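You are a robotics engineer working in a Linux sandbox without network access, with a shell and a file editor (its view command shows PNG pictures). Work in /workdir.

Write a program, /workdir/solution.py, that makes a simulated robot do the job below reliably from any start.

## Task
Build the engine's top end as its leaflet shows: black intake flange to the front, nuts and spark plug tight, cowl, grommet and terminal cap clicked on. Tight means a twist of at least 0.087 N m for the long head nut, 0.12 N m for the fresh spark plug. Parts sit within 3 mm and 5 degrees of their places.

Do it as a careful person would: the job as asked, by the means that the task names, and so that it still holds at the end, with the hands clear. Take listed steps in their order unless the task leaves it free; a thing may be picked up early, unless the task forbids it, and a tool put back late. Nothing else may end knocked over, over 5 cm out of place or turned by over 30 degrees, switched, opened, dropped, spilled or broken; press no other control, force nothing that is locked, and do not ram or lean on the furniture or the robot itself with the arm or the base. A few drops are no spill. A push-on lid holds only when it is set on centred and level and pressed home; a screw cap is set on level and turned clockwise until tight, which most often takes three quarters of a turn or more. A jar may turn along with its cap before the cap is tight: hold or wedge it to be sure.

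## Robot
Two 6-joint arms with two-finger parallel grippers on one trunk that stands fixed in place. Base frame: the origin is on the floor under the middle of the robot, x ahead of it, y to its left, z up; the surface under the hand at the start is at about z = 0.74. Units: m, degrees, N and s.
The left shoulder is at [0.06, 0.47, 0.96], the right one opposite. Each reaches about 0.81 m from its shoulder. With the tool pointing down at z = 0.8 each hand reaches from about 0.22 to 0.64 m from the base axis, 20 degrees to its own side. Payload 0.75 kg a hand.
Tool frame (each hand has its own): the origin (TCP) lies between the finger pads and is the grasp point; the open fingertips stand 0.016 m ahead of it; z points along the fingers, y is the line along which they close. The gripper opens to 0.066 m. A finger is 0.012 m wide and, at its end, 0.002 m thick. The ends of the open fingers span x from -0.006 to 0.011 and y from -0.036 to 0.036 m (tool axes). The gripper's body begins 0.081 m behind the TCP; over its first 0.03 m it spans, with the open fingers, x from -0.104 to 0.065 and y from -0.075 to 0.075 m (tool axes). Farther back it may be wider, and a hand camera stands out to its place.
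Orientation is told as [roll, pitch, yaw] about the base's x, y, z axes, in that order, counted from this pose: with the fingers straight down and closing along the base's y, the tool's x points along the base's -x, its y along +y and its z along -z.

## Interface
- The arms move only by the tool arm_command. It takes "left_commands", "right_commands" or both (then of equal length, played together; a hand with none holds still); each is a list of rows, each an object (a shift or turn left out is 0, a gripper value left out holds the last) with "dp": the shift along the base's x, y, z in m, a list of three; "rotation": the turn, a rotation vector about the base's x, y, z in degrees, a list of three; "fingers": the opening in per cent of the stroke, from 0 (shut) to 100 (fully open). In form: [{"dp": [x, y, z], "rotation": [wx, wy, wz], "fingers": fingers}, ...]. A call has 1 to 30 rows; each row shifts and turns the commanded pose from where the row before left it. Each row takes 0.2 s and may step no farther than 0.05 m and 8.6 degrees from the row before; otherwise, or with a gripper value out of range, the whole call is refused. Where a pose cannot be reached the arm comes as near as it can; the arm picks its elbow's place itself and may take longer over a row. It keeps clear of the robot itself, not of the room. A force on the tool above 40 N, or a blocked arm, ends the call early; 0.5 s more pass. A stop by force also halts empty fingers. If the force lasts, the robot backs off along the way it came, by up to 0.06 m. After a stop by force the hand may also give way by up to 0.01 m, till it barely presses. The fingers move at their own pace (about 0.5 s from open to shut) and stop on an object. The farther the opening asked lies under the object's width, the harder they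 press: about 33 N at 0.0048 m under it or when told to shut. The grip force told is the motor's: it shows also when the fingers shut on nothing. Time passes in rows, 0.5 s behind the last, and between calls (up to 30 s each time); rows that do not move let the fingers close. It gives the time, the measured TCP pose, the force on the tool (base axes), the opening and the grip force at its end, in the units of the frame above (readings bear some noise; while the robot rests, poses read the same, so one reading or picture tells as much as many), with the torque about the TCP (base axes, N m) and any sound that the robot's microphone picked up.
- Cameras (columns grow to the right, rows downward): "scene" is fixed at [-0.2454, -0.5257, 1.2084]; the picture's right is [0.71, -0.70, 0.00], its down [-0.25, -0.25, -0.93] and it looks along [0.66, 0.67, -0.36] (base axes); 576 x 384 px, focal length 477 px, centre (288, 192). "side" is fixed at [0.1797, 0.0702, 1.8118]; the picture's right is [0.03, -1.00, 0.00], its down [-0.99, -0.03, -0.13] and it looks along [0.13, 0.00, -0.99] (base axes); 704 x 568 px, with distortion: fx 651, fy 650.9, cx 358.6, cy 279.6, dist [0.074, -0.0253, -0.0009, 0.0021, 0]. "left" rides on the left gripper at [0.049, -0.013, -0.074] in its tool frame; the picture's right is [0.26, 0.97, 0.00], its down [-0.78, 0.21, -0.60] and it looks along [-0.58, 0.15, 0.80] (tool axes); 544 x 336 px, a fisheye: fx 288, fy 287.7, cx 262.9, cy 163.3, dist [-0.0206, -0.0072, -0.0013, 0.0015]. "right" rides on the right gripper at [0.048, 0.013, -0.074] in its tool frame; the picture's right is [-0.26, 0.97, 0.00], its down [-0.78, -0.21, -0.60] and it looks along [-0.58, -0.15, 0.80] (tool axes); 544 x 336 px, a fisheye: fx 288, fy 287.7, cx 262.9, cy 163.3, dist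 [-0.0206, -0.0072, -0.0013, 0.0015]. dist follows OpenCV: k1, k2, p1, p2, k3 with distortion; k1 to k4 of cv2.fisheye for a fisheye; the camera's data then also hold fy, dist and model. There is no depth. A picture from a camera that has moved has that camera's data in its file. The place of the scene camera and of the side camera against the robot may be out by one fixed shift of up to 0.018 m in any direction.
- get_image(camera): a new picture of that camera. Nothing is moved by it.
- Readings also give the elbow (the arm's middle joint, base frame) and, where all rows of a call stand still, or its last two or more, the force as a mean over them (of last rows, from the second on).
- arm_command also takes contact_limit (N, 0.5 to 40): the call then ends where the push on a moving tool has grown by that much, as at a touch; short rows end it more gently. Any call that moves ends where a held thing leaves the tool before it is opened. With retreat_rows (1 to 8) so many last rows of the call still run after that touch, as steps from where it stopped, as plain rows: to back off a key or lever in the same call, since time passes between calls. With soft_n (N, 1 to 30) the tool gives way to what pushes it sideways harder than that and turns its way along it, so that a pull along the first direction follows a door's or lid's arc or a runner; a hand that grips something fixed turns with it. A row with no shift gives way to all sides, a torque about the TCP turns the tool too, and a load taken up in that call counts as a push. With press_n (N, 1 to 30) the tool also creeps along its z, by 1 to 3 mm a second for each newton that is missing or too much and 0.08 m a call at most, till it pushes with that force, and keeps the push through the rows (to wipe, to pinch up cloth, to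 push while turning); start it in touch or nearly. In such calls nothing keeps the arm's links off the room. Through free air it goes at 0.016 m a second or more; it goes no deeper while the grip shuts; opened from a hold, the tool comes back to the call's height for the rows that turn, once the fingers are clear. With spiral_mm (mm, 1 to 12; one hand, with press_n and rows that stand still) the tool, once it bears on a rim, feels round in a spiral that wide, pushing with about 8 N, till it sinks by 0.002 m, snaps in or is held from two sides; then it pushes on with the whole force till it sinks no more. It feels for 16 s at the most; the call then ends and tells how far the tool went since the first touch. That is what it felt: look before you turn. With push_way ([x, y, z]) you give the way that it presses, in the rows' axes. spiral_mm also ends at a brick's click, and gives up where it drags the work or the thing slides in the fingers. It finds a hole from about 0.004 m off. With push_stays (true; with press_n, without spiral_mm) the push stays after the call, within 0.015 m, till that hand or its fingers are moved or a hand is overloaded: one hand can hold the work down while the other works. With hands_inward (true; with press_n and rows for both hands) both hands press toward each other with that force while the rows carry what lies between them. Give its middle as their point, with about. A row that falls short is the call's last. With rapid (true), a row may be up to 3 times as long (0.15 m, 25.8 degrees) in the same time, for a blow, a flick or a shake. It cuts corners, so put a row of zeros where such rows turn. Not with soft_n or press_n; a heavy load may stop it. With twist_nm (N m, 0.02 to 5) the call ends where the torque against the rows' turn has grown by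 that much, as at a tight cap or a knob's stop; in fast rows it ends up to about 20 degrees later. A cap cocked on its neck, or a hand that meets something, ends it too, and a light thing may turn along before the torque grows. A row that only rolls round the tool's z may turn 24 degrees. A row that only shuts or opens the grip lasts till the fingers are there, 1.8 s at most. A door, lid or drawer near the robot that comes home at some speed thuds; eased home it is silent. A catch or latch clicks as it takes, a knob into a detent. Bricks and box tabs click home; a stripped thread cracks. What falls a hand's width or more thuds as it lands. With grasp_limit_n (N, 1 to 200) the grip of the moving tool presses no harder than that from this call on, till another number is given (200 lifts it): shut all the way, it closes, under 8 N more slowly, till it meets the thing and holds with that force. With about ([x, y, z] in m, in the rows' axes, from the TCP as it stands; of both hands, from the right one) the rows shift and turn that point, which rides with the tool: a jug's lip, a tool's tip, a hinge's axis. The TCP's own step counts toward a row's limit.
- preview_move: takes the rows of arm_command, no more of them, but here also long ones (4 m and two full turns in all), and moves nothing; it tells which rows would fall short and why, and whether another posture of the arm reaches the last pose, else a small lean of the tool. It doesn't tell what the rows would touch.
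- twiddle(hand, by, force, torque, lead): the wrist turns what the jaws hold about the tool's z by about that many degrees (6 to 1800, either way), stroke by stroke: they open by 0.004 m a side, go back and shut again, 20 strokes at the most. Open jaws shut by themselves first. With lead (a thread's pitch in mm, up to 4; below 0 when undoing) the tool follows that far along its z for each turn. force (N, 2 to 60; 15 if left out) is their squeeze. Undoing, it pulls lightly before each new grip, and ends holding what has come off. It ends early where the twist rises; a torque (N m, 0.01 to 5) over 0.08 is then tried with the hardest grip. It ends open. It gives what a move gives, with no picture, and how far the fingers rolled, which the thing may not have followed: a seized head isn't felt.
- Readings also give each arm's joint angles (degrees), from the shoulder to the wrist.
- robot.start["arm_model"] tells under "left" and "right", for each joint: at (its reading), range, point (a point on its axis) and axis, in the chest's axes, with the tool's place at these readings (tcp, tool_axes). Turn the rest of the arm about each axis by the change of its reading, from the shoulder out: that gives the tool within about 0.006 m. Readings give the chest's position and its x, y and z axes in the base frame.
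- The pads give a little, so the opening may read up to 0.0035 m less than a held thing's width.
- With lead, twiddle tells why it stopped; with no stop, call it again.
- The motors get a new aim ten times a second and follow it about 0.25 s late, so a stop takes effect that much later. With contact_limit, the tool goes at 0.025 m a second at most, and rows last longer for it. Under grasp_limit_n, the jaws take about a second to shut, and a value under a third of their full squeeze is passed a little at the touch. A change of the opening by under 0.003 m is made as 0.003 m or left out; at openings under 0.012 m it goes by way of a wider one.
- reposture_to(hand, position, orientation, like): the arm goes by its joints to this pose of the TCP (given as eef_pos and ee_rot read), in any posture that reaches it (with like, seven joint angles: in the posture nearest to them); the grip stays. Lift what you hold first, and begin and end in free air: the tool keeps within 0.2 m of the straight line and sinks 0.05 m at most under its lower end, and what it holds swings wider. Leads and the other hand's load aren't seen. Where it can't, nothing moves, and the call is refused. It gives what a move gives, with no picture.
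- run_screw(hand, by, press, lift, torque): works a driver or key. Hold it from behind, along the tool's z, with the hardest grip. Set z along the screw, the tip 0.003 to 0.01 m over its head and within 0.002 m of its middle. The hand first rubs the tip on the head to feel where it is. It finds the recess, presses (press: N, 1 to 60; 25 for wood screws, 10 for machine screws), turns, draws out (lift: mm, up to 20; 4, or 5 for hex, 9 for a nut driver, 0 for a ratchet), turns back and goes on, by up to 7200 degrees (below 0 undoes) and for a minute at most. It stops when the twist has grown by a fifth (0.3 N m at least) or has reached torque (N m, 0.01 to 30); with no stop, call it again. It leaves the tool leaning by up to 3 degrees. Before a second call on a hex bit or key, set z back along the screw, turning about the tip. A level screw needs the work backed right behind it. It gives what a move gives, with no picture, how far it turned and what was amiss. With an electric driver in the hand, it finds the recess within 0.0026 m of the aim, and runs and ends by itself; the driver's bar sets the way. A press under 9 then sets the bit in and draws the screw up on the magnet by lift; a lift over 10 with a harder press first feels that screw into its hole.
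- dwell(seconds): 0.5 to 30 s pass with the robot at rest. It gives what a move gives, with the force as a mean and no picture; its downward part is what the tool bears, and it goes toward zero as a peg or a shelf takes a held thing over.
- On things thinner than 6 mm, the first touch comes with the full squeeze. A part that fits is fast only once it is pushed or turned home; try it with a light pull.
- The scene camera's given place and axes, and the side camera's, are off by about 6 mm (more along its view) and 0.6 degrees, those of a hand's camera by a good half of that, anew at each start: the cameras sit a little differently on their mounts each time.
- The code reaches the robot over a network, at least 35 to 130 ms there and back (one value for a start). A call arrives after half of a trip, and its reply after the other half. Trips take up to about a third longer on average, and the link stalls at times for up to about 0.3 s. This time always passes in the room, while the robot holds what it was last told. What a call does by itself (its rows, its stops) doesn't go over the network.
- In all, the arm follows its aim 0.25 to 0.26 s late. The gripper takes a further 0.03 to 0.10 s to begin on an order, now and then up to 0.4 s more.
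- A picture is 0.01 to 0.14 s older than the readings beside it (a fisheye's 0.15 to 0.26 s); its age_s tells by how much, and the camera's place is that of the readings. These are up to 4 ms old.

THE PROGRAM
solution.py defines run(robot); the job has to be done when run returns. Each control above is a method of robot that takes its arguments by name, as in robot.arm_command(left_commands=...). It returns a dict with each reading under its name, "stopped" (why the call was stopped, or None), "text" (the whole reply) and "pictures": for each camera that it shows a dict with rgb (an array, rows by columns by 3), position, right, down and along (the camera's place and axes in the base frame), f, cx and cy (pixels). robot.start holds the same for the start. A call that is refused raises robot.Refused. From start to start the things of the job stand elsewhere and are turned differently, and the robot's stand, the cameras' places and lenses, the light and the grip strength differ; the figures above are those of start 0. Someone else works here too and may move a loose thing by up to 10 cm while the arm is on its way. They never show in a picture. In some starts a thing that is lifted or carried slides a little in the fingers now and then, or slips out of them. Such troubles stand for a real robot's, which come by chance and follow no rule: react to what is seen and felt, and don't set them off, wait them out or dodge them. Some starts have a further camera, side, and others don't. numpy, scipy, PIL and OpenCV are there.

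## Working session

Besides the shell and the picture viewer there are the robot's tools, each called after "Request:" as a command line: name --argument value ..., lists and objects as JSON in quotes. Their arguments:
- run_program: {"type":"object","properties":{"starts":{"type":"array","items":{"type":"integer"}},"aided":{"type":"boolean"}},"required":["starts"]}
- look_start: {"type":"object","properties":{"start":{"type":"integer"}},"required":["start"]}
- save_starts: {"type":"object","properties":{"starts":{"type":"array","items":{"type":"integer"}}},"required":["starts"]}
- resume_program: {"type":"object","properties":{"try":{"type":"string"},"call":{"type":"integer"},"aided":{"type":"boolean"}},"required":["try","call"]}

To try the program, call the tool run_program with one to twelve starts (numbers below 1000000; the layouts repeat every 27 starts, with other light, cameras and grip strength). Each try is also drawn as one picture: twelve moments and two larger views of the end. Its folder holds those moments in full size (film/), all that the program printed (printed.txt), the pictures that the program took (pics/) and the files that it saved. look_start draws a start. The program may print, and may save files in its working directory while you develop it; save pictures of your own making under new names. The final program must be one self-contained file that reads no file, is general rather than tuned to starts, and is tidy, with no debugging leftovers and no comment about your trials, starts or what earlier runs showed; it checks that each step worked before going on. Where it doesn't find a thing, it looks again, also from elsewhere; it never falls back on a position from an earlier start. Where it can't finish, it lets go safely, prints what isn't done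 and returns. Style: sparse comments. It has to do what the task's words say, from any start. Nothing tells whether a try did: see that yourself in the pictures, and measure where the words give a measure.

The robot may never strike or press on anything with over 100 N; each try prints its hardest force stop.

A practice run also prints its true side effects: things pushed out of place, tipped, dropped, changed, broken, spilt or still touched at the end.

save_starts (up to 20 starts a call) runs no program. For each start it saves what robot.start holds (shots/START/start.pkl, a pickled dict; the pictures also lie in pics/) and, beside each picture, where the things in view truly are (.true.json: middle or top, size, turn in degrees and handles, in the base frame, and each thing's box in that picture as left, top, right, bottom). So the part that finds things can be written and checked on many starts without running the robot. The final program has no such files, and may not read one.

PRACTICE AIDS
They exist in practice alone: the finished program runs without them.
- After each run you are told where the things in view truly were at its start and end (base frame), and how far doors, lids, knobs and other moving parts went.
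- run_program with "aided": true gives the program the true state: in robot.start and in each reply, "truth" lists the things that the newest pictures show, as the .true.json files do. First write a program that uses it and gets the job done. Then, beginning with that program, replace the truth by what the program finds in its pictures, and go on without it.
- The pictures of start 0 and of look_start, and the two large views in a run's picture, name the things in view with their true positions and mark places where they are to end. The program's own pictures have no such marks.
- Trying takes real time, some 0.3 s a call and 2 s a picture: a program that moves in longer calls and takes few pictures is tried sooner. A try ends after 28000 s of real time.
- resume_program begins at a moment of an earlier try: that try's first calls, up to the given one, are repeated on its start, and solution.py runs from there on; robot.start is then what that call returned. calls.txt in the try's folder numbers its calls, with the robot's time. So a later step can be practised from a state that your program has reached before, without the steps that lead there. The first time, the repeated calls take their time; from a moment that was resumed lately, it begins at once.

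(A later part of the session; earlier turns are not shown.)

```bash
cd /workdir/w; cat src/k_plan.py src/e_arm.py; cat devhook.py full.py lab.py b60.py b59.py
```

```text
# ---------------------------------------------------------------- choosing grips

def effort(arm, tools, widths, rise, near, far):
    """The cost of having the tool at each of these poses, and of lifting it from there.

    The fingers must not reach into the relief near and should keep some way from the relief far.
    """
    Q = arm.calibration.joints(tools)
    margin = np.minimum(joint_margin(Q), joint_margin(arm.calibration.joints(shift(z=rise) @ tools)))
    cost = np.maximum(12 - margin, 0) ** 1.5 * 0.6 + np.maximum(np.abs(Q[..., 3]) - 45, 0) * 0.1 + np.abs(Q[..., 5]) * 0.02
    cost = np.where((margin > 0) & (tools[..., 2, 2] < -0.2), cost, np.inf)
    for width in np.unique(widths):
        at = np.isfinite(cost) & (widths == width)
        if at.any():
            points = carry(tools[at], finger_skin(round(width) + 7, 4))
            shut = carry(tools[at], finger_skin(round(width) + 3, 4))
            struck = np.maximum(near.depth(points, 0), far.depth(shut, 0)) + near.depth(carry(tools[at], PALM), 4)
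            cost[at] += (struck * (15 + 3 * struck) + 2 * far.depth(points, 2) + 0.6 * far.depth(points, 6)
                         + 12 * np.sqrt(near.arm_depth(arm, Q[at])) + 2 * np.sqrt(near.arm_depth(arm, Q[at], 10)))
    return cost


def over_a_stroke(cost):
    """For costs at turns of 15 degrees: the worst on the way from each to 60 degrees clockwise of it."""
    return np.max([np.roll(cost, k, 0) for k in range(5)], 0)


class Planner:
    """Finds the cheapest way to bring a part to its seat, at once or by setting it down for new grips."""
    REGRIP = 35

    def __init__(self, bench, part, seat):
        self.bench, self.part, self.seat, self.kind = bench, part, seat, part.kind
        self.clear = bench.relief([part])

    def at_seat(self, arm, tools, widths):
        """The poses that the seat allows, and the cost of each with each of these grips."""
        seat, bench = self.seat, self.bench
        pose = shift(z=seat.drop) @ seat.pose
        poses = pose @ (EVERY_15 if seat.lead else self.kind.turns)
        near = Relief(bench.bodies([self.part]) + [Part(self.kind, pose)] * (self.kind.radius > 15), bench.floor)
        far = self.clear if self.kind.radius < 15 else bench.relief([self.part] + bench.stack())
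        cost = 1.5 * effort(arm, poses[:, None] @ tools, widths, seat.clear + 16 - pose[2, 3], near, far)
        return poses, over_a_stroke(cost) if seat.lead else cost

    def at_rest(self, arm):
        kind = self.kind
        near = self.bench.relief() if kind.radius > 15 else self.clear
        askew = (kind.period == 60) * (wrapped(heading(kind.twins[:, None, :, 0]), 60) * kind.radius / 42) ** 2
        tools = (self.part.pose @ kind.twins)[:, None] @ kind.tools
        stale = sum(25 * (norm(tools[..., :3, 3] - T[:3, 3]) < 5) * ((tools[..., :3, :3] * T[:3, :3]).sum((-1, -2)) > 2.96) for T in self.bench.tried)
        return effort(arm, tools, kind.widths, 40, near, self.clear) + kind.costs + askew + stale + self.crowding(tools)

    def crowding(self, tools):
        """The cost of the fingers' coming near a rib as they shut on a washer. The relief is too coarse for that."""
        cost = 0
        for holder in self.bench.loose(RACK, RAILS) if self.kind is WASHER else ():
            points = carry(inverse(holder.pose) @ tools, np.r_[finger_ridges(12.6), finger_ridges(19.5)])
            for rib in holder.shape.solids[1:]:
                if norm(points.reshape(-1, 3).mean(0) - rib.middle) < 40:
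                    cost = cost + 8 * np.maximum(2.2 - (points @ rib.normals.T - rib.levels).max(-1).min(-1), 0) ** 3
        return cost

    def stages(self):
        """Places to set the part down, each as the poses that come to the same."""
        kind, bench = self.kind, self.bench
        if kind.height < 3:
            ribs = {RACK: RACK_RIBS, RAILS: RAIL_RIBS} if kind is WASHER else {RAILS: (-45, 45)}
            others = [p for p in bench.things if p is not self.part and p.kind not in (RACK, RAILS)]
            for pose in (holder.pose @ shift(0, y, RIB) for holder in bench.loose(*ribs) for y in ribs[holder.kind]):
                if all(norm(p.middle - pose[:3, 3]) > p.kind.radius + kind.radius + 6 for p in others):
                    yield shift(*pose[:3, 3]) @ turn('z', heading(pose[:, 0])) @ kind.turns
            if kind is COPPER_GASKET:
                return
        room = cv2.distanceTransform((self.clear.heights < 1).astype(np.uint8), cv2.DIST_L2, 3)
        for x, y in np.ndindex(5, 10):
            points = square_grid(24, 8).reshape(-1, 2).astype(int) + (55 * x - 150, 60 * y - 260)
            gaps = room[tuple((points - Relief.CORNER).T)]
            if gaps.max() > max(kind.radius + 14, 38):
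                spot = shift(*points[np.minimum(gaps, kind.radius + 50).argmax()])
                yaws = range(0, 360, 45) if kind is BARREL else (0, 30) if kind.period == 60 else (0, 45, 90, 135) if kind is BASE_GASKET else (0,)
                yield from (spot @ turn('z', yaw) @ kind.turns for yaw in yaws)
                yield from (spot @ turn('z', yaw) @ T @ kind.turns for T in self.askew() for yaw in range(0, 360, 60 if kind.lies else 45))

    def askew(self):
        """Other ways to set down a part that is not upright. One that is upside down is let go on its edge, and topples on."""
        kind, pose = self.kind, self.part.pose
        if lean(pose) < 45 or not (kind.lies or kind.falls):
            return []
        if kind.lies:
            return [kind.lying(0)]
        return [max(kind.falls, key=lambda T: T[2, :3] @ pose[2, :3])] + [kind.slanted(0, 72, spin) for spin in (0, 90) if lean(pose) > 135]

    def at_stage(self, arm, poses, tools, widths):
        tools = poses[:, None] @ tools
        return effort(arm, tools, widths, 30, self.clear, self.clear) + self.crowding(tools) + 100 * np.abs(tools[..., 2, 1])

    def first_leg(self):
        """The cost of the whole way, and for its first leg the arm, the grip, the part's twin and the stage, if any."""
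        arms, kind = self.bench.rig.arms, self.kind
        start = np.array([self.at_rest(arm) for arm in arms])
        end = np.array([self.at_seat(arm, kind.tools, kind.widths)[1].min(0) for arm in arms]) + 60 * kind.pinched
        options = [(start.min(1) + end, None)]
        if options[0][0].min() > self.REGRIP + 15:
            stages = []
            for poses in self.stages():
                down = up = np.array([self.at_stage(arm, poses, kind.tools, kind.widths).min(0) for arm in arms])
                if kind.height < 3:
                    down = np.minimum(up, [self.at_stage(arm, shift(z=10) @ poses, kind.tools, kind.widths).min(0) + 25 for arm in arms])
                stages.append((down + self.REGRIP, up + kind.costs, poses))
            for _ in range(2):
                end = np.min([end] + [down + (up + end).min() + self.REGRIP for down, up, _ in stages], 0)
            options += [(start.min(1) + down + (up + end).min(), poses) for down, up, poses in stages]
        cost, stage = min(options, key=lambda option: option[0].min())
        side, way = np.unravel_index(cost.argmin(), cost.shape)
        log('plan', kind.name, arms[side].side, 'cost %.0f direct %.0f' % (cost.min(), options[0][0].min()), 'pick %.0f' % start[side, :, way].min(), 'way', way, 'w', kind.widths[way], 'end %.0f' % end.min(), 'tilt %.0f' % lean(kind.tools[way] @ DOWN), '' if stage is None else 'stage %s lean %.0f' % (stage[0, :3, 3].round(), lean(stage[0])))
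        return cost.min(), arms[side], way, kind.twins[start[side, :, way].argmin()], stage


# ---------------------------------------------------------------- the arms

class Calibration:
    """Takes joint readings to the true pose of the fingers, learned from pictures of the engine."""
    SPREAD = np.r_[0.3, 0.3, 4, 60, 60, 4, 0.01, 3, 3, 3, 3, 3, 0.02, 0.15, 0.15, 0.8, 0.8, 0.02, 0.3, 0.3, 0.3, 0.6, 0.6, 0.6]

    def __init__(self, shoulder):
        self.shoulder, self.values, self.sights = shoulder, np.zeros(24), []

    def terms(self, values):
        return nudged(self.shoulder, values[:6]), values[6:12], values[12:18], nudged(np.eye(4), values[18:])

    def hand(self, q, values=None, torques=None):
        base, zero, flex, tool = self.terms(self.values if values is None else values)
        return base @ links(q + zero + flex * (weight_torques(q) if torques is None else torques))[2] @ tool

    def joints(self, T):
        base, zero, flex, tool = self.terms(self.values)
        q = joints_for(inverse(base) @ T @ inverse(tool)) - zero
        return q - flex * weight_torques(q)

    def learn(self, q, T, information):
        slack = np.linalg.inv(information + np.diag(spread(10, 50.0) ** -2)) + np.diag(spread(0.1, 0.4) ** 2)
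        self.sights.append((q, T, np.linalg.inv(np.linalg.cholesky(slack))))
        Q, seen, weights = map(np.array, zip(*self.sights))
        torques = weight_torques(Q)

        def misfit(values):
            miss = np.einsum('nij,nj->ni', weights, offset(seen, self.hand(Q, values, torques)))
            miss *= (1 + (miss ** 2).sum(1, keepdims=True) / 40) ** -0.25
            return np.r_[miss.ravel(), values / self.SPREAD]
        self.values = least_squares(misfit, self.values, x_scale=self.SPREAD, max_nfev=12).x


class Arm:
    """One arm. Its joints trail their command by a sag and a band of friction, which every move allows for."""
    GIVE = np.array([0.3, 0.28, 0.45, 1.3, 1.2, 1.5])
    LEAST = np.array([0.2, 0.15, 0.15, 0, 0, 0])
    AMPLE = np.array([0.4, 0.9, 1.2, 0.9, 1.2, 3])

    def __init__(self, rig, side):
        self.rig, self.side = rig, side
        s = 1 if side == 'left' else -1
        self.shoulder = shift(60, s * 470, 960)
        self.parked = joints_for(inverse(self.shoulder) @ tool_pose((330, s * 370, 1040), -s * 20, 3))
        self.calibration = Calibration(shift(-500, 0, -740) @ self.shoulder)
        self.mount = inverse(self.shoulder @ links(self.q)[2]) @ camera_pose(rig.robot.start['pictures'][side])
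        self.command, self.bias, self.drift = self.q, np.zeros(6), np.eye(4)
        self.held, self.held_gap, self.slipped = None, 0.0, False

    def reading(self, name):
        return np.array(self.rig.reply[f'{self.side}_{name}'], float)

    @property
    def q(self):
        T = np.eye(4)
        T[:3, :3] = Rotation.from_euler('xyz', self.reading('ee_rot'), degrees=True).as_matrix()
        return joints_for(inverse(self.shoulder) @ shift(*self.reading('eef_pos') * 1000) @ T @ DOWN)

    @property
    def hand(self):
        return self.hand_at(self.q)

    @property
    def pose(self):
        """Lets the arm stand as the parent frame of what it holds."""
        return self.hand

    def hand_at(self, q):
        return self.drift @ self.calibration.hand(q)

    def joints(self, T):
        return self.calibration.joints(inverse(self.drift) @ T)

    @property
    def gap(self):
        return float(self.reading('finger_gap')) * 1000

    @property
    def base(self):
        return self.calibration.terms(self.calibration.values)[0]

    @property
    def is_parked(self):
        return np.abs(self.q - self.parked).max() < 3

    def leans(self, T):
        """Turns about the point of a hand at T: eight ways round for each degree."""
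        point = shift(*carry(T, self.point))
        return point @ LEANS @ inverse(point)

    def reach(self, T):
        """Joint readings for T. Where it is out of reach, the hand leans as little as it has to."""
        Q = self.joints(self.leans(T) @ T)
        possible = joint_margin(Q) > -3
        if not possible.any():
            raise Trouble(f'the {self.side} arm cannot reach that far')
        return Q[possible.argmax()]

    def jacobian(self, q, point):
        """How a point of the hand moves for a degree of each joint."""
        points = carry(self.calibration.hand(q + 0.01 * np.eye(7, 6)), [point])[:, 0]
        return (points[:6] - points[6]).T / 0.01

    def finished(self, reply, command):
        """False where the robot stopped early."""
        self.command = self.q if reply['stopped'] else np.array(command, float)
        if self.held and (self.gap < 0.4 * self.held_gap or 'left the tool' in str(reply['stopped'])):
            self.slipped = True
            raise Trouble(f'the {self.held.kind.name} slipped from the fingers')
        return not reply['stopped']

    def order(self, command):
        """Commands the joints outright. Rows add up their errors; this does not."""
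        T = self.shoulder @ links(command)[2]
        like = np.insert(command * ([-1, 1, 1, -1, 1, -1] if self.side == 'left' else 1), 2, 0)
        angles = Rotation.from_matrix((T @ DOWN)[:3, :3]).as_euler('xyz', degrees=True)
        try:
            reply = self.rig.call('reposture_to', hand=self.side, position=list(T[:3, 3] / 1000), orientation=list(angles), like=list(like))
        except Trouble as trouble:
            log('REFUSED', trouble, command.round())
            return self.play([command])
        return self.finished(reply, command)

    def play(self, steps, **options):
        """Plays joint commands as rows; a plain number among them sets the fingers' gap."""
        rows, last = [], self.command
        for step in steps:
            if np.ndim(step):
                d = offset(links(step)[2], links(last)[2])
                count = int(max(norm(d[:3]) / 8.5, norm(d[3:]) / 48)) + 1
                rows += [dict(dp=list(d[3:] / 1000 / count), rotation=list(d[:3] / count))] * count
                last = step
            else:
                rows.append(dict(fingers=float(np.clip(step / WIDE * 100, 0, 100))))
        return all(self.finished(self.rig.call('arm_command', **{self.side + '_commands': rows[i:i + 30]}, **options), last)
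                   for i in range(0, len(rows), 30))

    def command_for(self, q, start):
        """The command that takes the joints from start to q."""
        load, way = weight_torques(q), np.clip((q - start) / 0.15, -1, 1)
        sag = np.array([0, 0.12 + 0.138 * load[1], 0.46, 0.9 * load[3], 0.07, 0])
        band = np.array([0.12, 0.2 + 0.09 * load[1], 0.46, 0.22, 0.26, 0.2])
        return q - sag + way * band - self.bias

    def move(self, q):
        if not self.order(self.command_for(q, self.q)):
            raise Trouble(f'the {self.side} arm was stopped on its way')

    def follow(self, path, **options):
        """Moves the joints through these readings in one sweep, with gaps among them as in play."""
        last, steps = self.q, []
        for step in path:
            steps.append(self.command_for(step, last) if np.ndim(step) else step)
            last = step if np.ndim(step) else last
        return self.play(steps, **options)

    @property
    def point(self):
        """The point of the hand whose place matters most."""
        return self.held.local[:3, 3] if self.held else TIP

    def miss(self, T):
        return carry(self.hand, self.point) - carry(T, self.point)
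< truncated lines 286-354 >
...ew(picture, self.hand, self.mount, self.gap)
        view.arm, view.q = self, self.q
        return view


def camera_pose(picture):
    T = shift(*np.array(picture['position']) * 1000)
    T[:3, :3] = Rotation.from_matrix(np.c_[picture['right'], picture['down'], picture['along']]).as_matrix()
    return T


class Rig:
    def __init__(self, robot):
        self.robot, self.reply, self.still, self.clicks = robot, dict(robot.start), False, 0
        self.left, self.right = self.arms = Arm(self, 'left'), Arm(self, 'right')

    def call(self, name, **arguments):
        try:
            reply = getattr(self.robot, name)(**arguments)
        except self.robot.Refused as refusal:
            raise Trouble(f'the robot refused: {refusal}') from refusal
        self.reply.update({k: v for k, v in reply.items() if k != 'pictures'})
        self.still = name in ('dwell', 'get_image')
        self.clicks += any('snap' in line or 'click' in line for line in reply['text'].splitlines() if line.startswith('heard'))
        return reply

    def rest(self):
        """Pictures come late, so the arms have to stand for a moment first."""
        if not self.still:
            self.call('dwell', seconds=0.5)

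    def other(self, arm):
        return self.right if arm is self.left else self.left


# ================================================================ DEV
import pickle, time, sys, os, traceback
np.set_printoptions(precision=2, suppress=True, linewidth=200)
DEV = dict(calls=0, n=0, views=[], t0=time.time())
_call, _look = Rig.call, Arm.look
LOG = open('log.txt', 'w')
def log(*a): print('[%d|%d]' % (DEV['calls'], DEV['n']), *a, flush=True, file=LOG)
def call(self, name, **k):
    r = _call(self, name, **k); DEV['calls'] += 1
    if name != 'get_image' and (r.get('stopped') or 'short' in r.get('text', '')):
        log('STOP', name, r.get('stopped'), [l[:300] for l in r['text'].split('\n') if 'short' in l or 'note' in l.lower()])
    if name == 'get_image': DEV['pic'] = list(r['pictures'].values())[0]; DEV['truth'] = r.get('truth')
    return r
def look(self):
    v = _look(self); v.n = DEV['n']
    p = {k: x for k, x in DEV['pic'].items() if k != 'rgb'}
    cv2.imwrite('v%04d.png' % v.n, v.rgb[:, :, ::-1])
    extra = DEV['snap']() if 'snap' in DEV else {}
    pickle.dump(dict(pic=p, side=self.side, q=v.q, hand=v.hand.local, mount=self.mount, gap=v.gap, truth=DEV['truth'], call=DEV['calls'],
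                     other=self.rig.other(self).hand, other_gap=self.rig.other(self).gap, **extra), open('v%04d.pkl' % v.n, 'wb'))
    DEV['n'] += 1
    return v
Rig.call, Arm.look = call, look

LAY={0:(0,0),1:(0,0),3:(0,0),21:(0,0),5:(0,-50),6:(0,-50),23:(0,-50),15:(0,50),26:(0,50),11:(0,100),8:(50,0),10:(50,0),12:(50,0),13:(50,0),19:(50,0),25:(50,0),4:(50,-50),16:(50,-50),18:(50,-50),22:(50,-50),9:(50,-100),24:(50,100),20:(100,0),2:(100,-50),7:(100,-100),14:(100,50),17:(150,0)}
START = int(os.getcwd().split('start')[-1].split('_')[0])
ORIGIN = np.array([440 + LAY[START % 27][0], 30 + LAY[START % 27][1], 740.])
def shots():
    sys.path.insert(0, '/workdir/w'); c = os.getcwd(); os.chdir('/workdir'); import tr; T = tr.truth(START % 27); os.chdir(c)
    return [(t['name'], np.array(t['centre']) * 1e3 - ORIGIN, t['yaw'], t.get('tilt', 0), np.array(t['size']) * 1e3) for t in T]

NAMED = dict(base=BASE_GASKET, barrel=BARREL, copper=COPPER_GASKET, head=HEAD, washer=WASHER, nut=NUT, plug=PLUG, cowl=COWL, grommet=GROMMET, cap=CAP)
def kind_of(n): return NAMED.get(n.split()[0] if 'gasket' in n else n.split()[-1])
def error_of(part):
    c = [(np.array(t['centre']) * 1e3 - ORIGIN, t) for t in DEV.get('truth') or [] if kind_of(t['name']) is part.kind]
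    if not c: return 'unseen'
    p, t = min(c, key=lambda c: norm(c[0] - part.middle)); mid = carry(part.pose, [-3 * (part.kind is BARREL), 0, part.kind.height / 2])
    return 'TRUE%s err%s yaw %.0f tilt %s' % (p.round(), (mid - p).round(1), wrapped(heading(part.pose[:, 0]) - t['yaw'] - 90, part.kind.period or 1), t.get('tilt', 0))
def save(bench, tag, seats=()):
    S = dict(calls=DEV['calls'], n=DEV['n'], arms=[dict(shoulder=a.calibration.shoulder, values=a.calibration.values, sights=a.calibration.sights, mount=a.mount, command=a.command, bias=a.bias, drift=a.drift, held_gap=a.held_gap) for a in bench.rig.arms],
             parts=[(p.kind.name, p.local, p.mounted, p.parent and p.parent.side) for p in bench.things], unknown=bench.unknown, seats=[(s.done, s.part and bench.things.index(s.part)) for s in seats], staged=[p.staged for p in bench.things], last_seen={k.name: v for k, v in bench.last_seen.items()})
    pickle.dump(S, open('%s.state' % tag, 'wb'))
def load(robot, run, tag):
    S = pickle.load(open('/workdir/runs/%03d_start%d/%s.state' % (run, START, tag), 'rb')); rig = Rig.__new__(Rig)
    rig.robot, rig.reply, rig.still, rig.clicks = robot, dict(robot.start), False, 0; rig.arms = []
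    for side, c in zip(('left', 'right'), S['arms']):
        s = 1 if side == 'left' else -1
        a = Arm.__new__(Arm); a.rig, a.side, a.shoulder = rig, side, shift(60, s * 470, 960); a.parked = joints_for(inverse(a.shoulder) @ tool_pose((330, s * 370, 1040), -s * 20, 3))
        a.calibration = Calibration(c['shoulder']); a.calibration.values = c['values']; a.calibration.sights = c['sights']
        a.slipped = False; a.mount, a.command, a.bias, a.drift, a.held, a.held_gap = c['mount'], c['command'], np.zeros(6), c['drift'], None, c.get('held_gap', 0); rig.arms.append(a)
    rig.left, rig.right = rig.arms; DEV['calls'] = S['calls']; b = Bench(rig)
    for n, T, m, h in S['parts']:
        p = Part([k for k in KINDS if k.name == n][0], T); p.mounted = m; b.things.append(p)
        if h: p.parent = getattr(rig, h); p.parent.held = p
    if 'unknown' in S: b.unknown = S['unknown']; b.unseen[:] = False; b.floor = clutter_heights(b.unknown, rig.left.base[0, 3] + 116); DEV['n'] = S['n']
    b.seats = seats()
    for p, f in zip(b.things, S.get('staged', ())): p.staged = f
    b.last_seen = {k: S['last_seen'][k.name] for k in KINDS if k.name in S.get('last_seen', {})}
    for s, (done, i) in zip(b.seats, S.get('seats', ())): s.done, s.part = done, None if i is None else b.things[i]
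    return b
def shot(views, bodies, part, tag='o'):
    ims = []
    for v in views:
        c = v.project(part.middle); R = int((part.kind.radius * 1.25 + part.kind.height * .3 + 16) * 288 / norm(part.middle - v.eye)); s = 200 / R
        A = np.array([[-s, 0, 200 + s * c[0]], [0, -s, 200 + s * c[1]]]); a = cv2.warpAffine(np.ascontiguousarray(v.rgb[:, :, ::-1]), A, (400, 400), flags=cv2.INTER_CUBIC); a = ((a / 255.) ** .75 * 255).astype(np.uint8)
        for b in bodies:
            e = v.outline(b, bodies)
            if len(e):
                P, uv, n, _ = v.across(b.pose, e); d, t = v.find_edges(uv, n, 1.5)
                for p, k in zip(uv, (t > .15) & (abs(d) < .8)): cv2.circle(a, tuple(int(x) for x in (A @ np.r_[p, 1]) * 16), 14, ((0, 255, 0) if b is part else (255, 200, 0)) if k else (255, 0, 255), -1, cv2.LINE_AA, 4)
        cv2.putText(a, str(v.n), (4, 16), 0, .55, (0, 255, 255), 2); cv2.imwrite('%s%04d.jpg' % (tag, v.n), a)
def true_of(name):
    return [(np.round(np.array(t['centre']) * 1e3 - ORIGIN), t['yaw'], t.get('tilt')) for t in DEV['truth'] or [] if name in t['name']]
_call2 = Rig.call
def call2(self, name, **k):
    r = _call2(self, name, **k)
    if r.get('sound') or 'sound' in r.get('text', '').lower() or 'heard' in r.get('text', '').lower(): log('SOUND', {k: v for k, v in r.items() if 'sound' in k}, [l for l in r['text'].split('\n') if 'sound' in l.lower() or 'heard' in l.lower()])
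    return r
Rig.call = call2
TRACE = []
_call3 = Rig.call
def call3(self, name, **k):
    r = _call3(self, name, **k)
    if name != 'get_image' and hasattr(self, 'arms'):
        side = 'left' if 'left_commands' in k or k.get('hand') == 'left' else 'right'; a = getattr(self, side); rows = k.get(side + '_commands', [])
        e = dict(call=DEV['calls'], name=name, side=side, before=a.command.copy(), q=a.q, rows=rows, t=r['time_s'], force=a.reading('force'), torque=a.reading('torque'), gap=a.gap, stopped=r.get('stopped'), opts={x: y for x, y in k.items() if 'commands' not in x}, hand=a.hand, joints=r[side + '_joint angles'])
        with open('trace.pkl', 'ab') as f: pickle.dump(e, f)
    return r
Rig.call = call3


RESUME = os.path.exists('/workdir/w/resume.txt') and open('/workdir/w/resume.txt').read().split()
_print = print
def print(*a, **k):
    if not str(a[0]).startswith("Trying"): _print(*a, **k)
class Late(BaseException): pass
_deliver, _secure = Job.deliver, Job.secure
def deliver(self, seat):
    if time.time() - DEV['t0'] > LIMIT: raise Late()
    log('=== deliver', self.seats.index(seat), seat.kind.name, 't=%.0f' % self.rig.reply['time_s'], 'real %.0f' % (time.time() - DEV['t0']))
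    save(self.bench, 'c%d' % DEV['calls'], self.seats); return _deliver(self, seat)
def secure(self, seat):
    if seat.lead or seat.kind in PRESS_GAP: save(self.bench, 'c%d' % DEV['calls'], self.seats)
    return _secure(self, seat)
Job.deliver, Job.secure = deliver, secure
SKIP, SPECIAL, LIMIT, TRIES = (), None, 9000, 6
def run(robot):
    try:
        if RESUME and robot.start['time_s'] > 1:
            job = Job.__new__(Job); job.bench = load(robot, int(RESUME[0]), RESUME[1]); job.rig, job.seats = job.bench.rig, job.bench.seats
        else:
            job = Job(robot); job.get_ready()
        Job.TRIES = TRIES
        try:
            if SPECIAL: SPECIAL(job)
            for i, seat in enumerate(job.seats if not SPECIAL else ()):
                try:
                    if not seat.done and i not in SKIP: job.mount(seat)
                except Trouble as trouble:
                    log('STOPPED', trouble)
                    if seat.kind not in (WASHER, NUT, GROMMET, BASE_GASKET, COPPER_GASKET, COWL): break
        except Late: log('LATE')
        job.stand_clear()
        print('done', sum(s.done for s in job.seats), 't=%.0f' % job.rig.reply['time_s'], 'real %.0f' % (time.time() - DEV['t0']), 'cpu %.0f' % time.process_time())
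    except Exception:
        log(traceback.format_exc()); print(traceback.format_exc()[-700:])


def secure(self, seat): return True
Job.secure = secure
DROP = {}
_sweep = sweep
def sweep(arm, path):
    plan = arm.held and DROP.get(arm.held.kind)
    if plan:
        P = (arm.calibration.hand(np.array(path)) @ arm.held.local)[:, :3, 3]; r = plan[0]
        near = np.flatnonzero(norm(P[:, :2]) < r) if r > 1 else [int(r * len(path))]
        if len(near):
            plan.pop(0); k = near[0]; log('DROP', arm.held.kind.name, P[k].round()); arm.bias, arm.drift = np.zeros(6), np.eye(4)
            arm.follow(list(path[:k + 1]) + [arm.gap + 12] + list(path[k + 1:k + 2])); arm.slipped = True
            raise Trouble('the part was dropped on purpose')
    _sweep(arm, path)
def upset(job, seat, slant, spins, near=None):
    bench, kind = job.bench, seat.kind; part = bench.find(kind)[0]; pl = Planner(bench, part, seat); best = []
    log('=== upset', kind.name, slant, spins)
    spots = {tuple(s[0, :2, 3].round()) for s in Planner(bench, Part(COWL, part.pose), seat).stages()}
    for arm in job.rig.arms:
        start = pl.at_rest(arm)
        for spot in spots:
            poses = shift(*spot) @ np.array([kind.slanted(yaw, slant, spin) for yaw in range(START % 30, 360, 30) for spin in spins])
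            c = pl.at_stage(arm, poses, kind.tools, kind.widths) + start.min(0) + 40 * np.random.RandomState(START).rand(len(poses), 1) + (0 if near is None else norm(np.subtract(spot, near)))
            i, way = np.unravel_index(c.argmin(), c.shape); best.append((c.min(), arm, way, poses[i]))
    c, arm, way, goal = min(best, key=lambda b: b[0]); log('upset cost', c, goal[:3, 3].round())
    views = bench.examine(arm, part); twin = kind.twins[pl.at_rest(arm)[:, way].argmin()]
    if kind is BARREL and not getattr(part, 'again', 0): part.again = 1; return upset(job, seat, slant, spins)
    pick(bench, arm, part, way, twin, views); set_down(bench, arm, goal, look=False)
    return arm, part
def attempt(job, i, *upsetting):
    seat = job.seats[i]
    try:
        if upsetting: job.bench.forget(upset(job, seat, *upsetting)[1], True)
    except Trouble as trouble: log('TROUBLE upset', trouble)
    try: job.mount(seat); return True
    except Trouble as trouble:
        log('STOPPED', trouble)
        try: job.free_hands(seat)
        except Trouble: pass
_searches = Bench.searches
def searches(self, kind):
    for s in _searches(self, kind):
        save(self, 's%d' % DEV['calls']); log('search', len(s[0]), s[1:], np.mean(s[0], 0).round()); yield s
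        if s[1] == 240: break
Bench.searches = searches


LIMIT = 2300; TRIES = 9
_loose = Bench.loose
Bench.loose = lambda self, *kinds: [p for p in _loose(self, *kinds) if not getattr(p, 'veiled', 0)]
def grommet_lab(job, k):
    bench, seat, arm = job.bench, job.seats[14], job.rig.right; kind = seat.kind
    V = [(37.8, 10), (0, 4), (35.8, 5), (35.8, 10), (0, 6), (34.8, 4), (36.3, 200), (0, 3)]
    for j in range(40):
        if time.time() - DEV['t0'] > LIMIT: break
        gap, limit = V[(j + 3 * k) % len(V)]
        try:
            part = bench.find(kind)[0]; views = bench.examine(arm, part); relief = bench.relief(); pl = Planner(bench, part, seat); way = (15, 12, 13)[j % 3]
            T = part.pose @ kind.twins[pl.at_rest(arm)[:, way].argmin()] @ kind.tools[way]
            travel(arm, arm.reach(shift(z=25) @ T), relief); arm.fingers(50); arm.steer(shift(z=11) @ T); come_down(arm, T, np.zeros(2))
            arm.fingers(gap, limit); g = [(arm.gap, float(arm.reading('grip_force')))]
            for h in 25, -25:
                try: lift(arm, h)
                except Trouble: g.append((0, 0))
                g.append((arm.gap, float(arm.reading('grip_force'))))
                if h > 0: shot([arm.look()], [], part); up = true_of('grommet')
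            log('GRIP', gap, limit, way, np.round(g, 1).tolist(), up)
            arm.fingers(50); lift(arm, 30)
        except Trouble as trouble: log('TROUBLE', trouble)
def SPECIAL(job):
    k = [540, 541, 552, 544, 546, 553, 557, 561, 542, 549, 560, 564].index(START); bench = job.bench
    for i, seat in enumerate(job.seats[1:12], 1):
        d = 1.5 if i < 3 else 2.5; seat.z -= d; seat.pose[2, 3] -= d; seat.drop += d * (i > 3)
    if k < 1: return grommet_lab(job, k)
    attempt(job, 1)
    if k < 4:
        Job.TRIES = 20; DROP[COPPER_GASKET] = list(np.roll([0.2, 0.45, 0.7], k)); attempt(job, 2)
        return grommet_lab(job, k)
    attempt(job, 3)
    for j in range(4):
        seat = job.seats[(4 if k < 8 else 8) + j]; rest = _loose(bench, seat.kind)
        for p in rest: p.veiled = p is not min(rest, key=lambda p: -p.foot if k < 8 else min(lean(p.pose), 180 - lean(p.pose)))
        DROP[seat.kind] = [0.12 + 0.8 * ((4 * j + k % 4) * 7 % 16) / 16]
        attempt(job, job.seats.index(seat))

LIMIT = 7600; TRIES = 8
```

```bash
cd /workdir/w; sed -n 160,238p src/e_arm.py; cat ed.py; cat dev.py; cat v1.py; grep -n "log(\|shot(" src/*.py | wc -l; grep -n "log(\|shot(" src/*.py | grep -v "^\S*\s*\(log\|shot\)(" | head -20; sed -n 1,30p src/a_geom.py
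```

```text
    @property
    def point(self):
        """The point of the hand whose place matters most."""
        return self.held.local[:3, 3] if self.held else TIP

    def miss(self, T):
        return carry(self.hand, self.point) - carry(T, self.point)

    def step(self, T):
        """One short move to T. The coarse big joints stay put where the others can make up for them."""
        q = self.reach(T)
        idle, J = np.abs(self.q - q) < self.LEAST, self.jacobian(q, self.point) * [[1], [1], [0.4]]
        change, free = (self.q - q) * idle, J * ~idle
        self.move(q + change - np.linalg.solve(free.T @ free + 0.4 * np.eye(6), free.T @ J @ change))

    def steer(self, T):
        """Goes straight to T, after a first short step that takes up the slack of the joints."""
        start = self.hand
        d = offset(T, start)
        length = max(norm(d[3:]), 2 * norm(d[:3]))
        for part in ([2.5 / length] if length > 7 else []) + list(np.linspace(0, 1, int(length / 30) + 2)[1:]):
            self.step(nudged(start, d * part))

    def land(self, T, height, tolerance=0.8):
        """Comes down to T from that height, after it has learned in the air above how the joints trail on such a way.

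        The hand turns a little as it sinks, so that no joint stands still and sticks.
        """
        q = self.reach(T)
        T = self.hand_at(q)
        leans = self.leans(T)[16:24]
        near, far = self.joints(shift(z=height) @ leans @ T), self.joints(shift(z=height + 6) @ leans @ leans @ T)
        lively = np.sqrt(np.clip((far - near) * (near - q) / self.AMPLE ** 2, 0, 1)).sum(1)
        best = np.argmax(lively + 0.2 * np.sign(near - q)[:, 2] + 0.3 * np.minimum(joint_margin(far), 0))
        for k in range(4):
            self.move(far[best])
            self.move(near[best])
            miss = self.miss(shift(z=height) @ T)
            self.bias = np.clip(self.bias + np.linalg.pinv(self.jacobian(q, self.point)) @ miss / (k + 1.3), -0.5, 0.5)
            if norm(miss * [1, 1, 0.5]) < tolerance:
                break
        self.move(q)
        log('land', k, miss.round(1), self.miss(T).round(1), 'q2 %.0f lively %.1f' % (q[2], lively[best]), 'F', self.reading('force').round())
        return self.miss(T)

    def fingers(self, gap, force=None):
        self.play([gap, gap], **({} if force is None else dict(grasp_limit_n=force)))

    def strain(self, point, force):
        """What the command has to lead the soft joints by to press with this force at a point of the hand."""
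        return self.GIVE * np.degrees(force @ self.jacobian(self.q, point)) / 1000

    def shove(self, point, force):
        return self.play([self.command + self.strain(point, force)])

    def feel(self, T):
        """Where the held part rests on a rim above T, rubs it round on that rim till it drops."""
        for radius in 0.8, 1.5, 2.2, 1.1, 2.8:
            height, press = self.miss(T)[2], self.strain(self.point, [0, 0, -6])
            if height < 2.8:
                break
            self.follow([self.reach(shift(x, y, height) @ T) + press for x, y in circle(radius, count=9)])
            log('feel', radius, self.miss(T).round(1), 'F', self.reading('force').round())

    def relax(self):
        """Stops pressing on whatever the hand touches."""
        self.move(self.q)

    def trust(self, view):
        """Takes the hand's pose as it was found in a picture."""
        self.drift = view.hand.local @ inverse(self.calibration.hand(view.q))

    def look(self):
        self.rig.rest()
        picture = self.rig.call('get_image', camera=self.side)['pictures'][self.side]
        view = View(picture, self.hand, self.mount, self.gap)
        view.arm, view.q = self, self.q
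        return view

def sub(f,a,b,n=1):
    f=f if '/' in f or f.endswith('.py') else __import__('glob').glob('/workdir/w/src/%s_*.py'%f)[0]
    s=open(f).read(); assert s.count(a)>=1,(f,a); assert n!=1 or s.count(a)==1,(f,a,s.count(a)); open(f,'w').write(s.replace(a,b))
def between(f,a,b,new):
    f=f if '/' in f or f.endswith('.py') else __import__('glob').glob('/workdir/w/src/%s_*.py'%f)[0]
    s=open(f).read(); assert s.count(a)==1,(f,a,s.count(a)); i=s.index(a); j=s.index(b,i+1) if b else len(s); open(f,'w').write(s[:i]+new+s[j:])
import glob,pickle,sys,os,time
sys.path.insert(0,'/workdir/w')
for f in sorted(glob.glob('/workdir/w/src/[a-y]_*.py')): exec(compile(open(f).read(),f,'exec'))
from mont import mont
np.set_printoptions(precision=2,suppress=True,linewidth=200)
def rpy_pose(p,rpy):
    T=np.eye(4); T[:3,:3]=Rotation.from_euler('xyz',rpy,degrees=True).as_matrix(); T=T@DOWN; T[:3,3]=np.array(p)*1e3; return T
def cam_pose(p):
    T=np.eye(4); T[:3,:3]=Rotation.from_matrix(np.c_[p['right'],p['down'],p['along']]).as_matrix(); T[:3,3]=np.array(p['position'])*1e3; return T
def old(run,i,start='*'):
    f=sorted(glob.glob('/workdir/runs/%03d_start%s/%02d_*.pkl'%(run,start,i)))[0]; r=pickle.load(open(f,'rb')); h=list(r['pictures'])[0]; p=r['pictures'][h]
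    T=rpy_pose(r[h+'_eef_pos'],r[h+'_ee_rot']); v=View(p,T,inverse(T)@cam_pose(p),r[h+'_finger_gap']*1e3); v.r=r; v.h=h; v.read=T; v.p=p; v.name='%d_%d'%(run,i); return v
def drawv(v,bodies,size=500,blockers=(),pad=15,gamma=1.,box=None,dots=True):
    U=[];C=[]
    for b in bodies:
        e=v.outline(b,list(bodies)+list(blockers))
        if len(e):
            P,uv,n,_=v.across(b.pose,e); d,t=v.find_edges(uv,n,1.5); U.append(uv); C.append((t>.15)&(abs(d)<.8))
    if not U: U=[np.array([[0,0],[543,335.]])]; C=[np.zeros(2,bool)]
    uv=np.concatenate(U); ok=np.concatenate(C); c=uv if box is None else v.project(box)
    x0,y0=np.clip(c.min(0)-pad,0,[500,290]).astype(int); x1,y1=np.clip(c.max(0)+pad,[x0+20,y0+20],[544,336]).astype(int)
    s=size/max(x1-x0,y1-y0); a=v.rgb[y0:y1,x0:x1,::-1]
    if gamma!=1: a=((a/255.)**gamma*255).astype(np.uint8)
    a=cv2.resize(a,None,fx=s,fy=s,interpolation=cv2.INTER_CUBIC)
    if dots:
      for p,k in zip(uv,ok): cv2.circle(a,tuple(int(x) for x in ((p-[x0,y0]+.5)*s-.5)*16),18,(0,255,0) if k else (255,0,255),-1,cv2.LINE_AA,4)
    return np.ascontiguousarray(a[::-1,::-1])
def fitshape(make,par,names,pairs,free,reaches=(4,3,2,2,1.5,1.5),blockers=lambda v:(),pri=3.):
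    """pairs: (view, body); make(par,view)->Shape"""
    frames=list(free); nf=len(names); p0=dict(par)
    for reach in reaches:
        N=nf+6*len(frames); H=np.zeros((N,N)); g=np.zeros(N); cache={}; res=[]
        for v,b in pairs:
            key=v.gap if getattr(make,'gap',0) else 0
            if key not in cache:
                s0=make(par,v); D=[]
                for n in names:
                    for eps in (1e-3,-1e-3):
                        s1=make({**par,n:par[n]+eps},v)
                        if s1.edges.shape==s0.edges.shape and abs(s1.edges[:,:3]-s0.edges[:,:3]).max()<.3: break
                    D.append((s1.edges[:,:3]-s0.edges[:,:3])/eps if s1.edges.shape==s0.edges.shape else 0*s0.edges[:,:3])
                s0.edges=np.c_[s0.edges,np.arange(len(s0.edges))]; cache[key]=s0,np.array(D).reshape(nf,len(s0.edges),3)
            s0,D=cache[key]; b.shape=s0; T=b.pose
            e=s0.edges[s0.facing(carry(inverse(T),v.eye))]; e=e[v.shows(v.project(carry(T,e[:,:3])))]
            for o in [b]+list(blockers(v)):
                k=inverse(o.pose); e=e[~o.shape.hides(carry(k@T,e[:,:3]),carry(k,v.eye))]
            if len(e)<4: continue
            P,uv,n,sl=v.across(T,e); d,t=v.find_edges(uv,n,reach); J=np.zeros((len(P),N)); i=e[:,-1].astype(int)
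            J[:,:nf]=((D[:,i]@T[:3,:3].T)*sl).sum(2).T
            for k,f in enumerate(frames):
                sg=(f in b.chain())-(f in v.camera.chain())
                if sg:
                    A=f.parent.pose[:3,:3] if f.parent else np.eye(3); J[:,nf+6*k:nf+6*k+6]=sg*np.c_[np.radians(np.cross(P-f.pose[:3,3],sl))@A,sl@A]
            w=t/(1+(d/(.3*reach))**2)/(.4*reach)**2; c=np.flatnonzero(abs(J).sum(0)); H[np.ix_(c,c)]+=J[:,c].T@(J[:,c]*w[:,None]); g+=J.T@(w*d); res.append(abs(d[t>.3])); v.sup=np.mean((t>.15)&(abs(d)<.8))
        pr=np.concatenate([np.full(nf,pri**-2.)]+[np.asarray(free[f][1],float)**-2 for f in frames]); dr=np.concatenate([[par[n]-p0[n] for n in names]]+[offset(f.local,free[f][0]) for f in frames])
        x=np.linalg.solve(H+np.diag(pr),g-pr*dr)
        for i,n in enumerate(names): par[n]+=x[i]
        for k,f in enumerate(frames): f.local=nudged(f.local,x[nf+6*k:nf+6*k+6])
    C=np.linalg.inv(H+np.diag(pr))
    print(' '.join('%s=%.2f(%.2f)'%(n,par[n],C[i,i]**.5) for i,n in enumerate(names)),'| med %.3f'%np.median(np.concatenate(res)),'sup %.2f'%np.mean([v.sup for v,b in pairs if hasattr(v,'sup')]))
def nv(run,start,i):
    d='/workdir/runs/%03d_start%d/v%04d'%(run,start,i); r=pickle.load(open(d+'.pkl','rb')); p=dict(r['pic']); p['rgb']=cv2.imread(d+'.png')[:,:,::-1]
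    v=View(p,r['hand'],r['mount'],r['gap']); v.r=r; v.q=r['q']; v.side=r['side']; v.n=i; return v
def crop(v,P,R,size=450,gamma=.75):
    c=v.project(np.array(P,float)); s=size/2/(R*288/norm(np.array(P)-v.eye))
    A=np.array([[-s,0,size/2+s*c[0]],[0,-s,size/2+s*c[1]]]); a=cv2.warpAffine(np.ascontiguousarray(v.rgb[:,:,::-1]),A,(size,size),flags=cv2.INTER_CUBIC)
    return ((a/255.)**gamma*255).astype(np.uint8),A
def over(v,P,R,bodies,size=450,gamma=.75):
    a,A=crop(v,P,R,size,gamma)
    for b in bodies:
        e=v.outline(b,bodies)
        if len(e):
            _,uv,n,_=v.across(b.pose,e); d,t=v.find_edges(uv,n,1.5)
            for p,k in zip(uv,(t>.15)&(abs(d)<.8)): cv2.circle(a,tuple(int(x) for x in (A@np.r_[p,1])*16),16,(0,255,0) if k else (255,0,255),-1,cv2.LINE_AA,4)
    return a
NAMED = dict(base=BASE_GASKET, barrel=BARREL, copper=COPPER_GASKET, head=HEAD, washer=WASHER, nut=NUT, plug=PLUG, cowl=COWL, grommet=GROMMET, cap=CAP)
def st(run,start,tag):
    S=pickle.load(open('/workdir/runs/%03d_start%d/%s.state'%(run,start,tag),'rb')); out=[]
    for n,T,m,h in S['parts']:
        p=Part([k for k in KINDS if k.name==n][0],T); p.mounted=m; p.side=h; out.append(p)
    return out
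class Fake:
    def __init__(s): s.start={}
    def put(s,side,q,gap=66.):
        T=shift(60,470 if side=='left' else -470,960)@links(q)[2]
        s.start.update({side+'_eef_pos':T[:3,3]/1e3,side+'_ee_rot':Rotation.from_matrix((T@DOWN)[:3,:3]).as_euler('xyz',degrees=True),side+'_finger_gap':gap/1e3,side+'_force':[0,0,0]})
def offline(run,start,tag):
    global START,ORIGIN,log,DEV
    src=open('/workdir/w/devhook.py').read(); DEV={}; START=start; log=lambda *a:print(*a)
    exec(src[src.index('LAY='):src.index('START =')],globals()); ORIGIN=np.array([440+LAY[start%27][0],30+LAY[start%27][1],740.])
    exec(src[src.index('NAMED = '):src.index('def shot(')],globals())
    f=Fake(); S=pickle.load(open('/workdir/runs/%03d_start%d/%s.state'%(run,start,tag),'rb'))
    for side,c in zip(('left','right'),S['arms']): f.put(side,c['command'])
    globals()['shot']=lambda *a,**k:None
    return load(f,run,tag)
SURV={s:(34 if s<=116 else 35 if s in(118,119,120,121,123,125) else 36) for s in range(108,135)}
def survey(start):
    run=SURV[start]; out=[]
    for l in open('/workdir/runs/%03d_start%d/log.txt'%(run,start)):
        if ' survey ' in l and 'SAVED' not in l:
            a,b=l.split()[2:4]; out+=[nv(run,start,i) for i in range(int(a),int(b))]
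    b=offline(run,start,'survey')
    for v in out: v.arm=getattr(b.rig,v.side); v.hand.local=v.arm.calibration.hand(v.q)
    return b,out
exec(open('w/dev.py').read())
b=offline(59,515,'c188'); V=[nv(59,515,i) for i in range(28,45)]
for v in V: v.hand.local=getattr(b.rig,v.side).calibration.hand(v.q)
P=np.array([-9,-302,5.]); seen,taken=footprints(V); area=np.min([norm(GROUND-s) for s in b.WHOLE],0)<140
unknown=np.where(seen,taken,True)&~covered([b.engine],6); ot=on_table(unknown)
im=np.stack([taken*255,ot*120,area*90],-1).astype(np.uint8); im=cv2.resize(im,None,fx=2,fy=2,interpolation=0); c=cell(P); cv2.circle(im,(int(c[1]*2),int(c[0]*2)),18,(255,255,255),1)
ims=[crop(v,P,60,280)[0] for v in sorted(V,key=lambda v:norm(v.eye-P))[:4]]
cv2.imwrite('w/m.png',np.r_[im[100:700],np.concatenate(ims,1)]); print(taken[c],ot[c],area[c])
27
src/d_vision.py:49:        rgb = np.log(cv2.GaussianBlur(self.rgb.astype(np.float32), (0, 0), 0.8) + 6)
src/j_bench.py:129:        misfit = np.abs(np.log(stats[:, cv2.CC_STAT_AREA] / covered([Part(kind, kind.rests[-1])], 4).sum()))
"""Builds the top end of a small engine with two arms and their hand cameras.

Lengths are in mm. The world frame stands on the table under the cylinder's axis, x toward the leaflet.
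"""
from functools import cached_property, lru_cache
from itertools import islice

import cv2
import numpy as np
from scipy.ndimage import maximum_filter
from scipy.optimize import least_squares
from scipy.spatial.transform import Rotation


class Trouble(Exception):
    """A step did not go as it should."""


class Missing(Trouble):
    """A part is nowhere to be seen."""


MISHAPS = Trouble, ArithmeticError, LookupError, ValueError, cv2.error


# ---------------------------------------------------------------- poses

def shift(x=0.0, y=0.0, z=0.0):
    T = np.eye(4)
    T[:3, 3] = x, y, z
```

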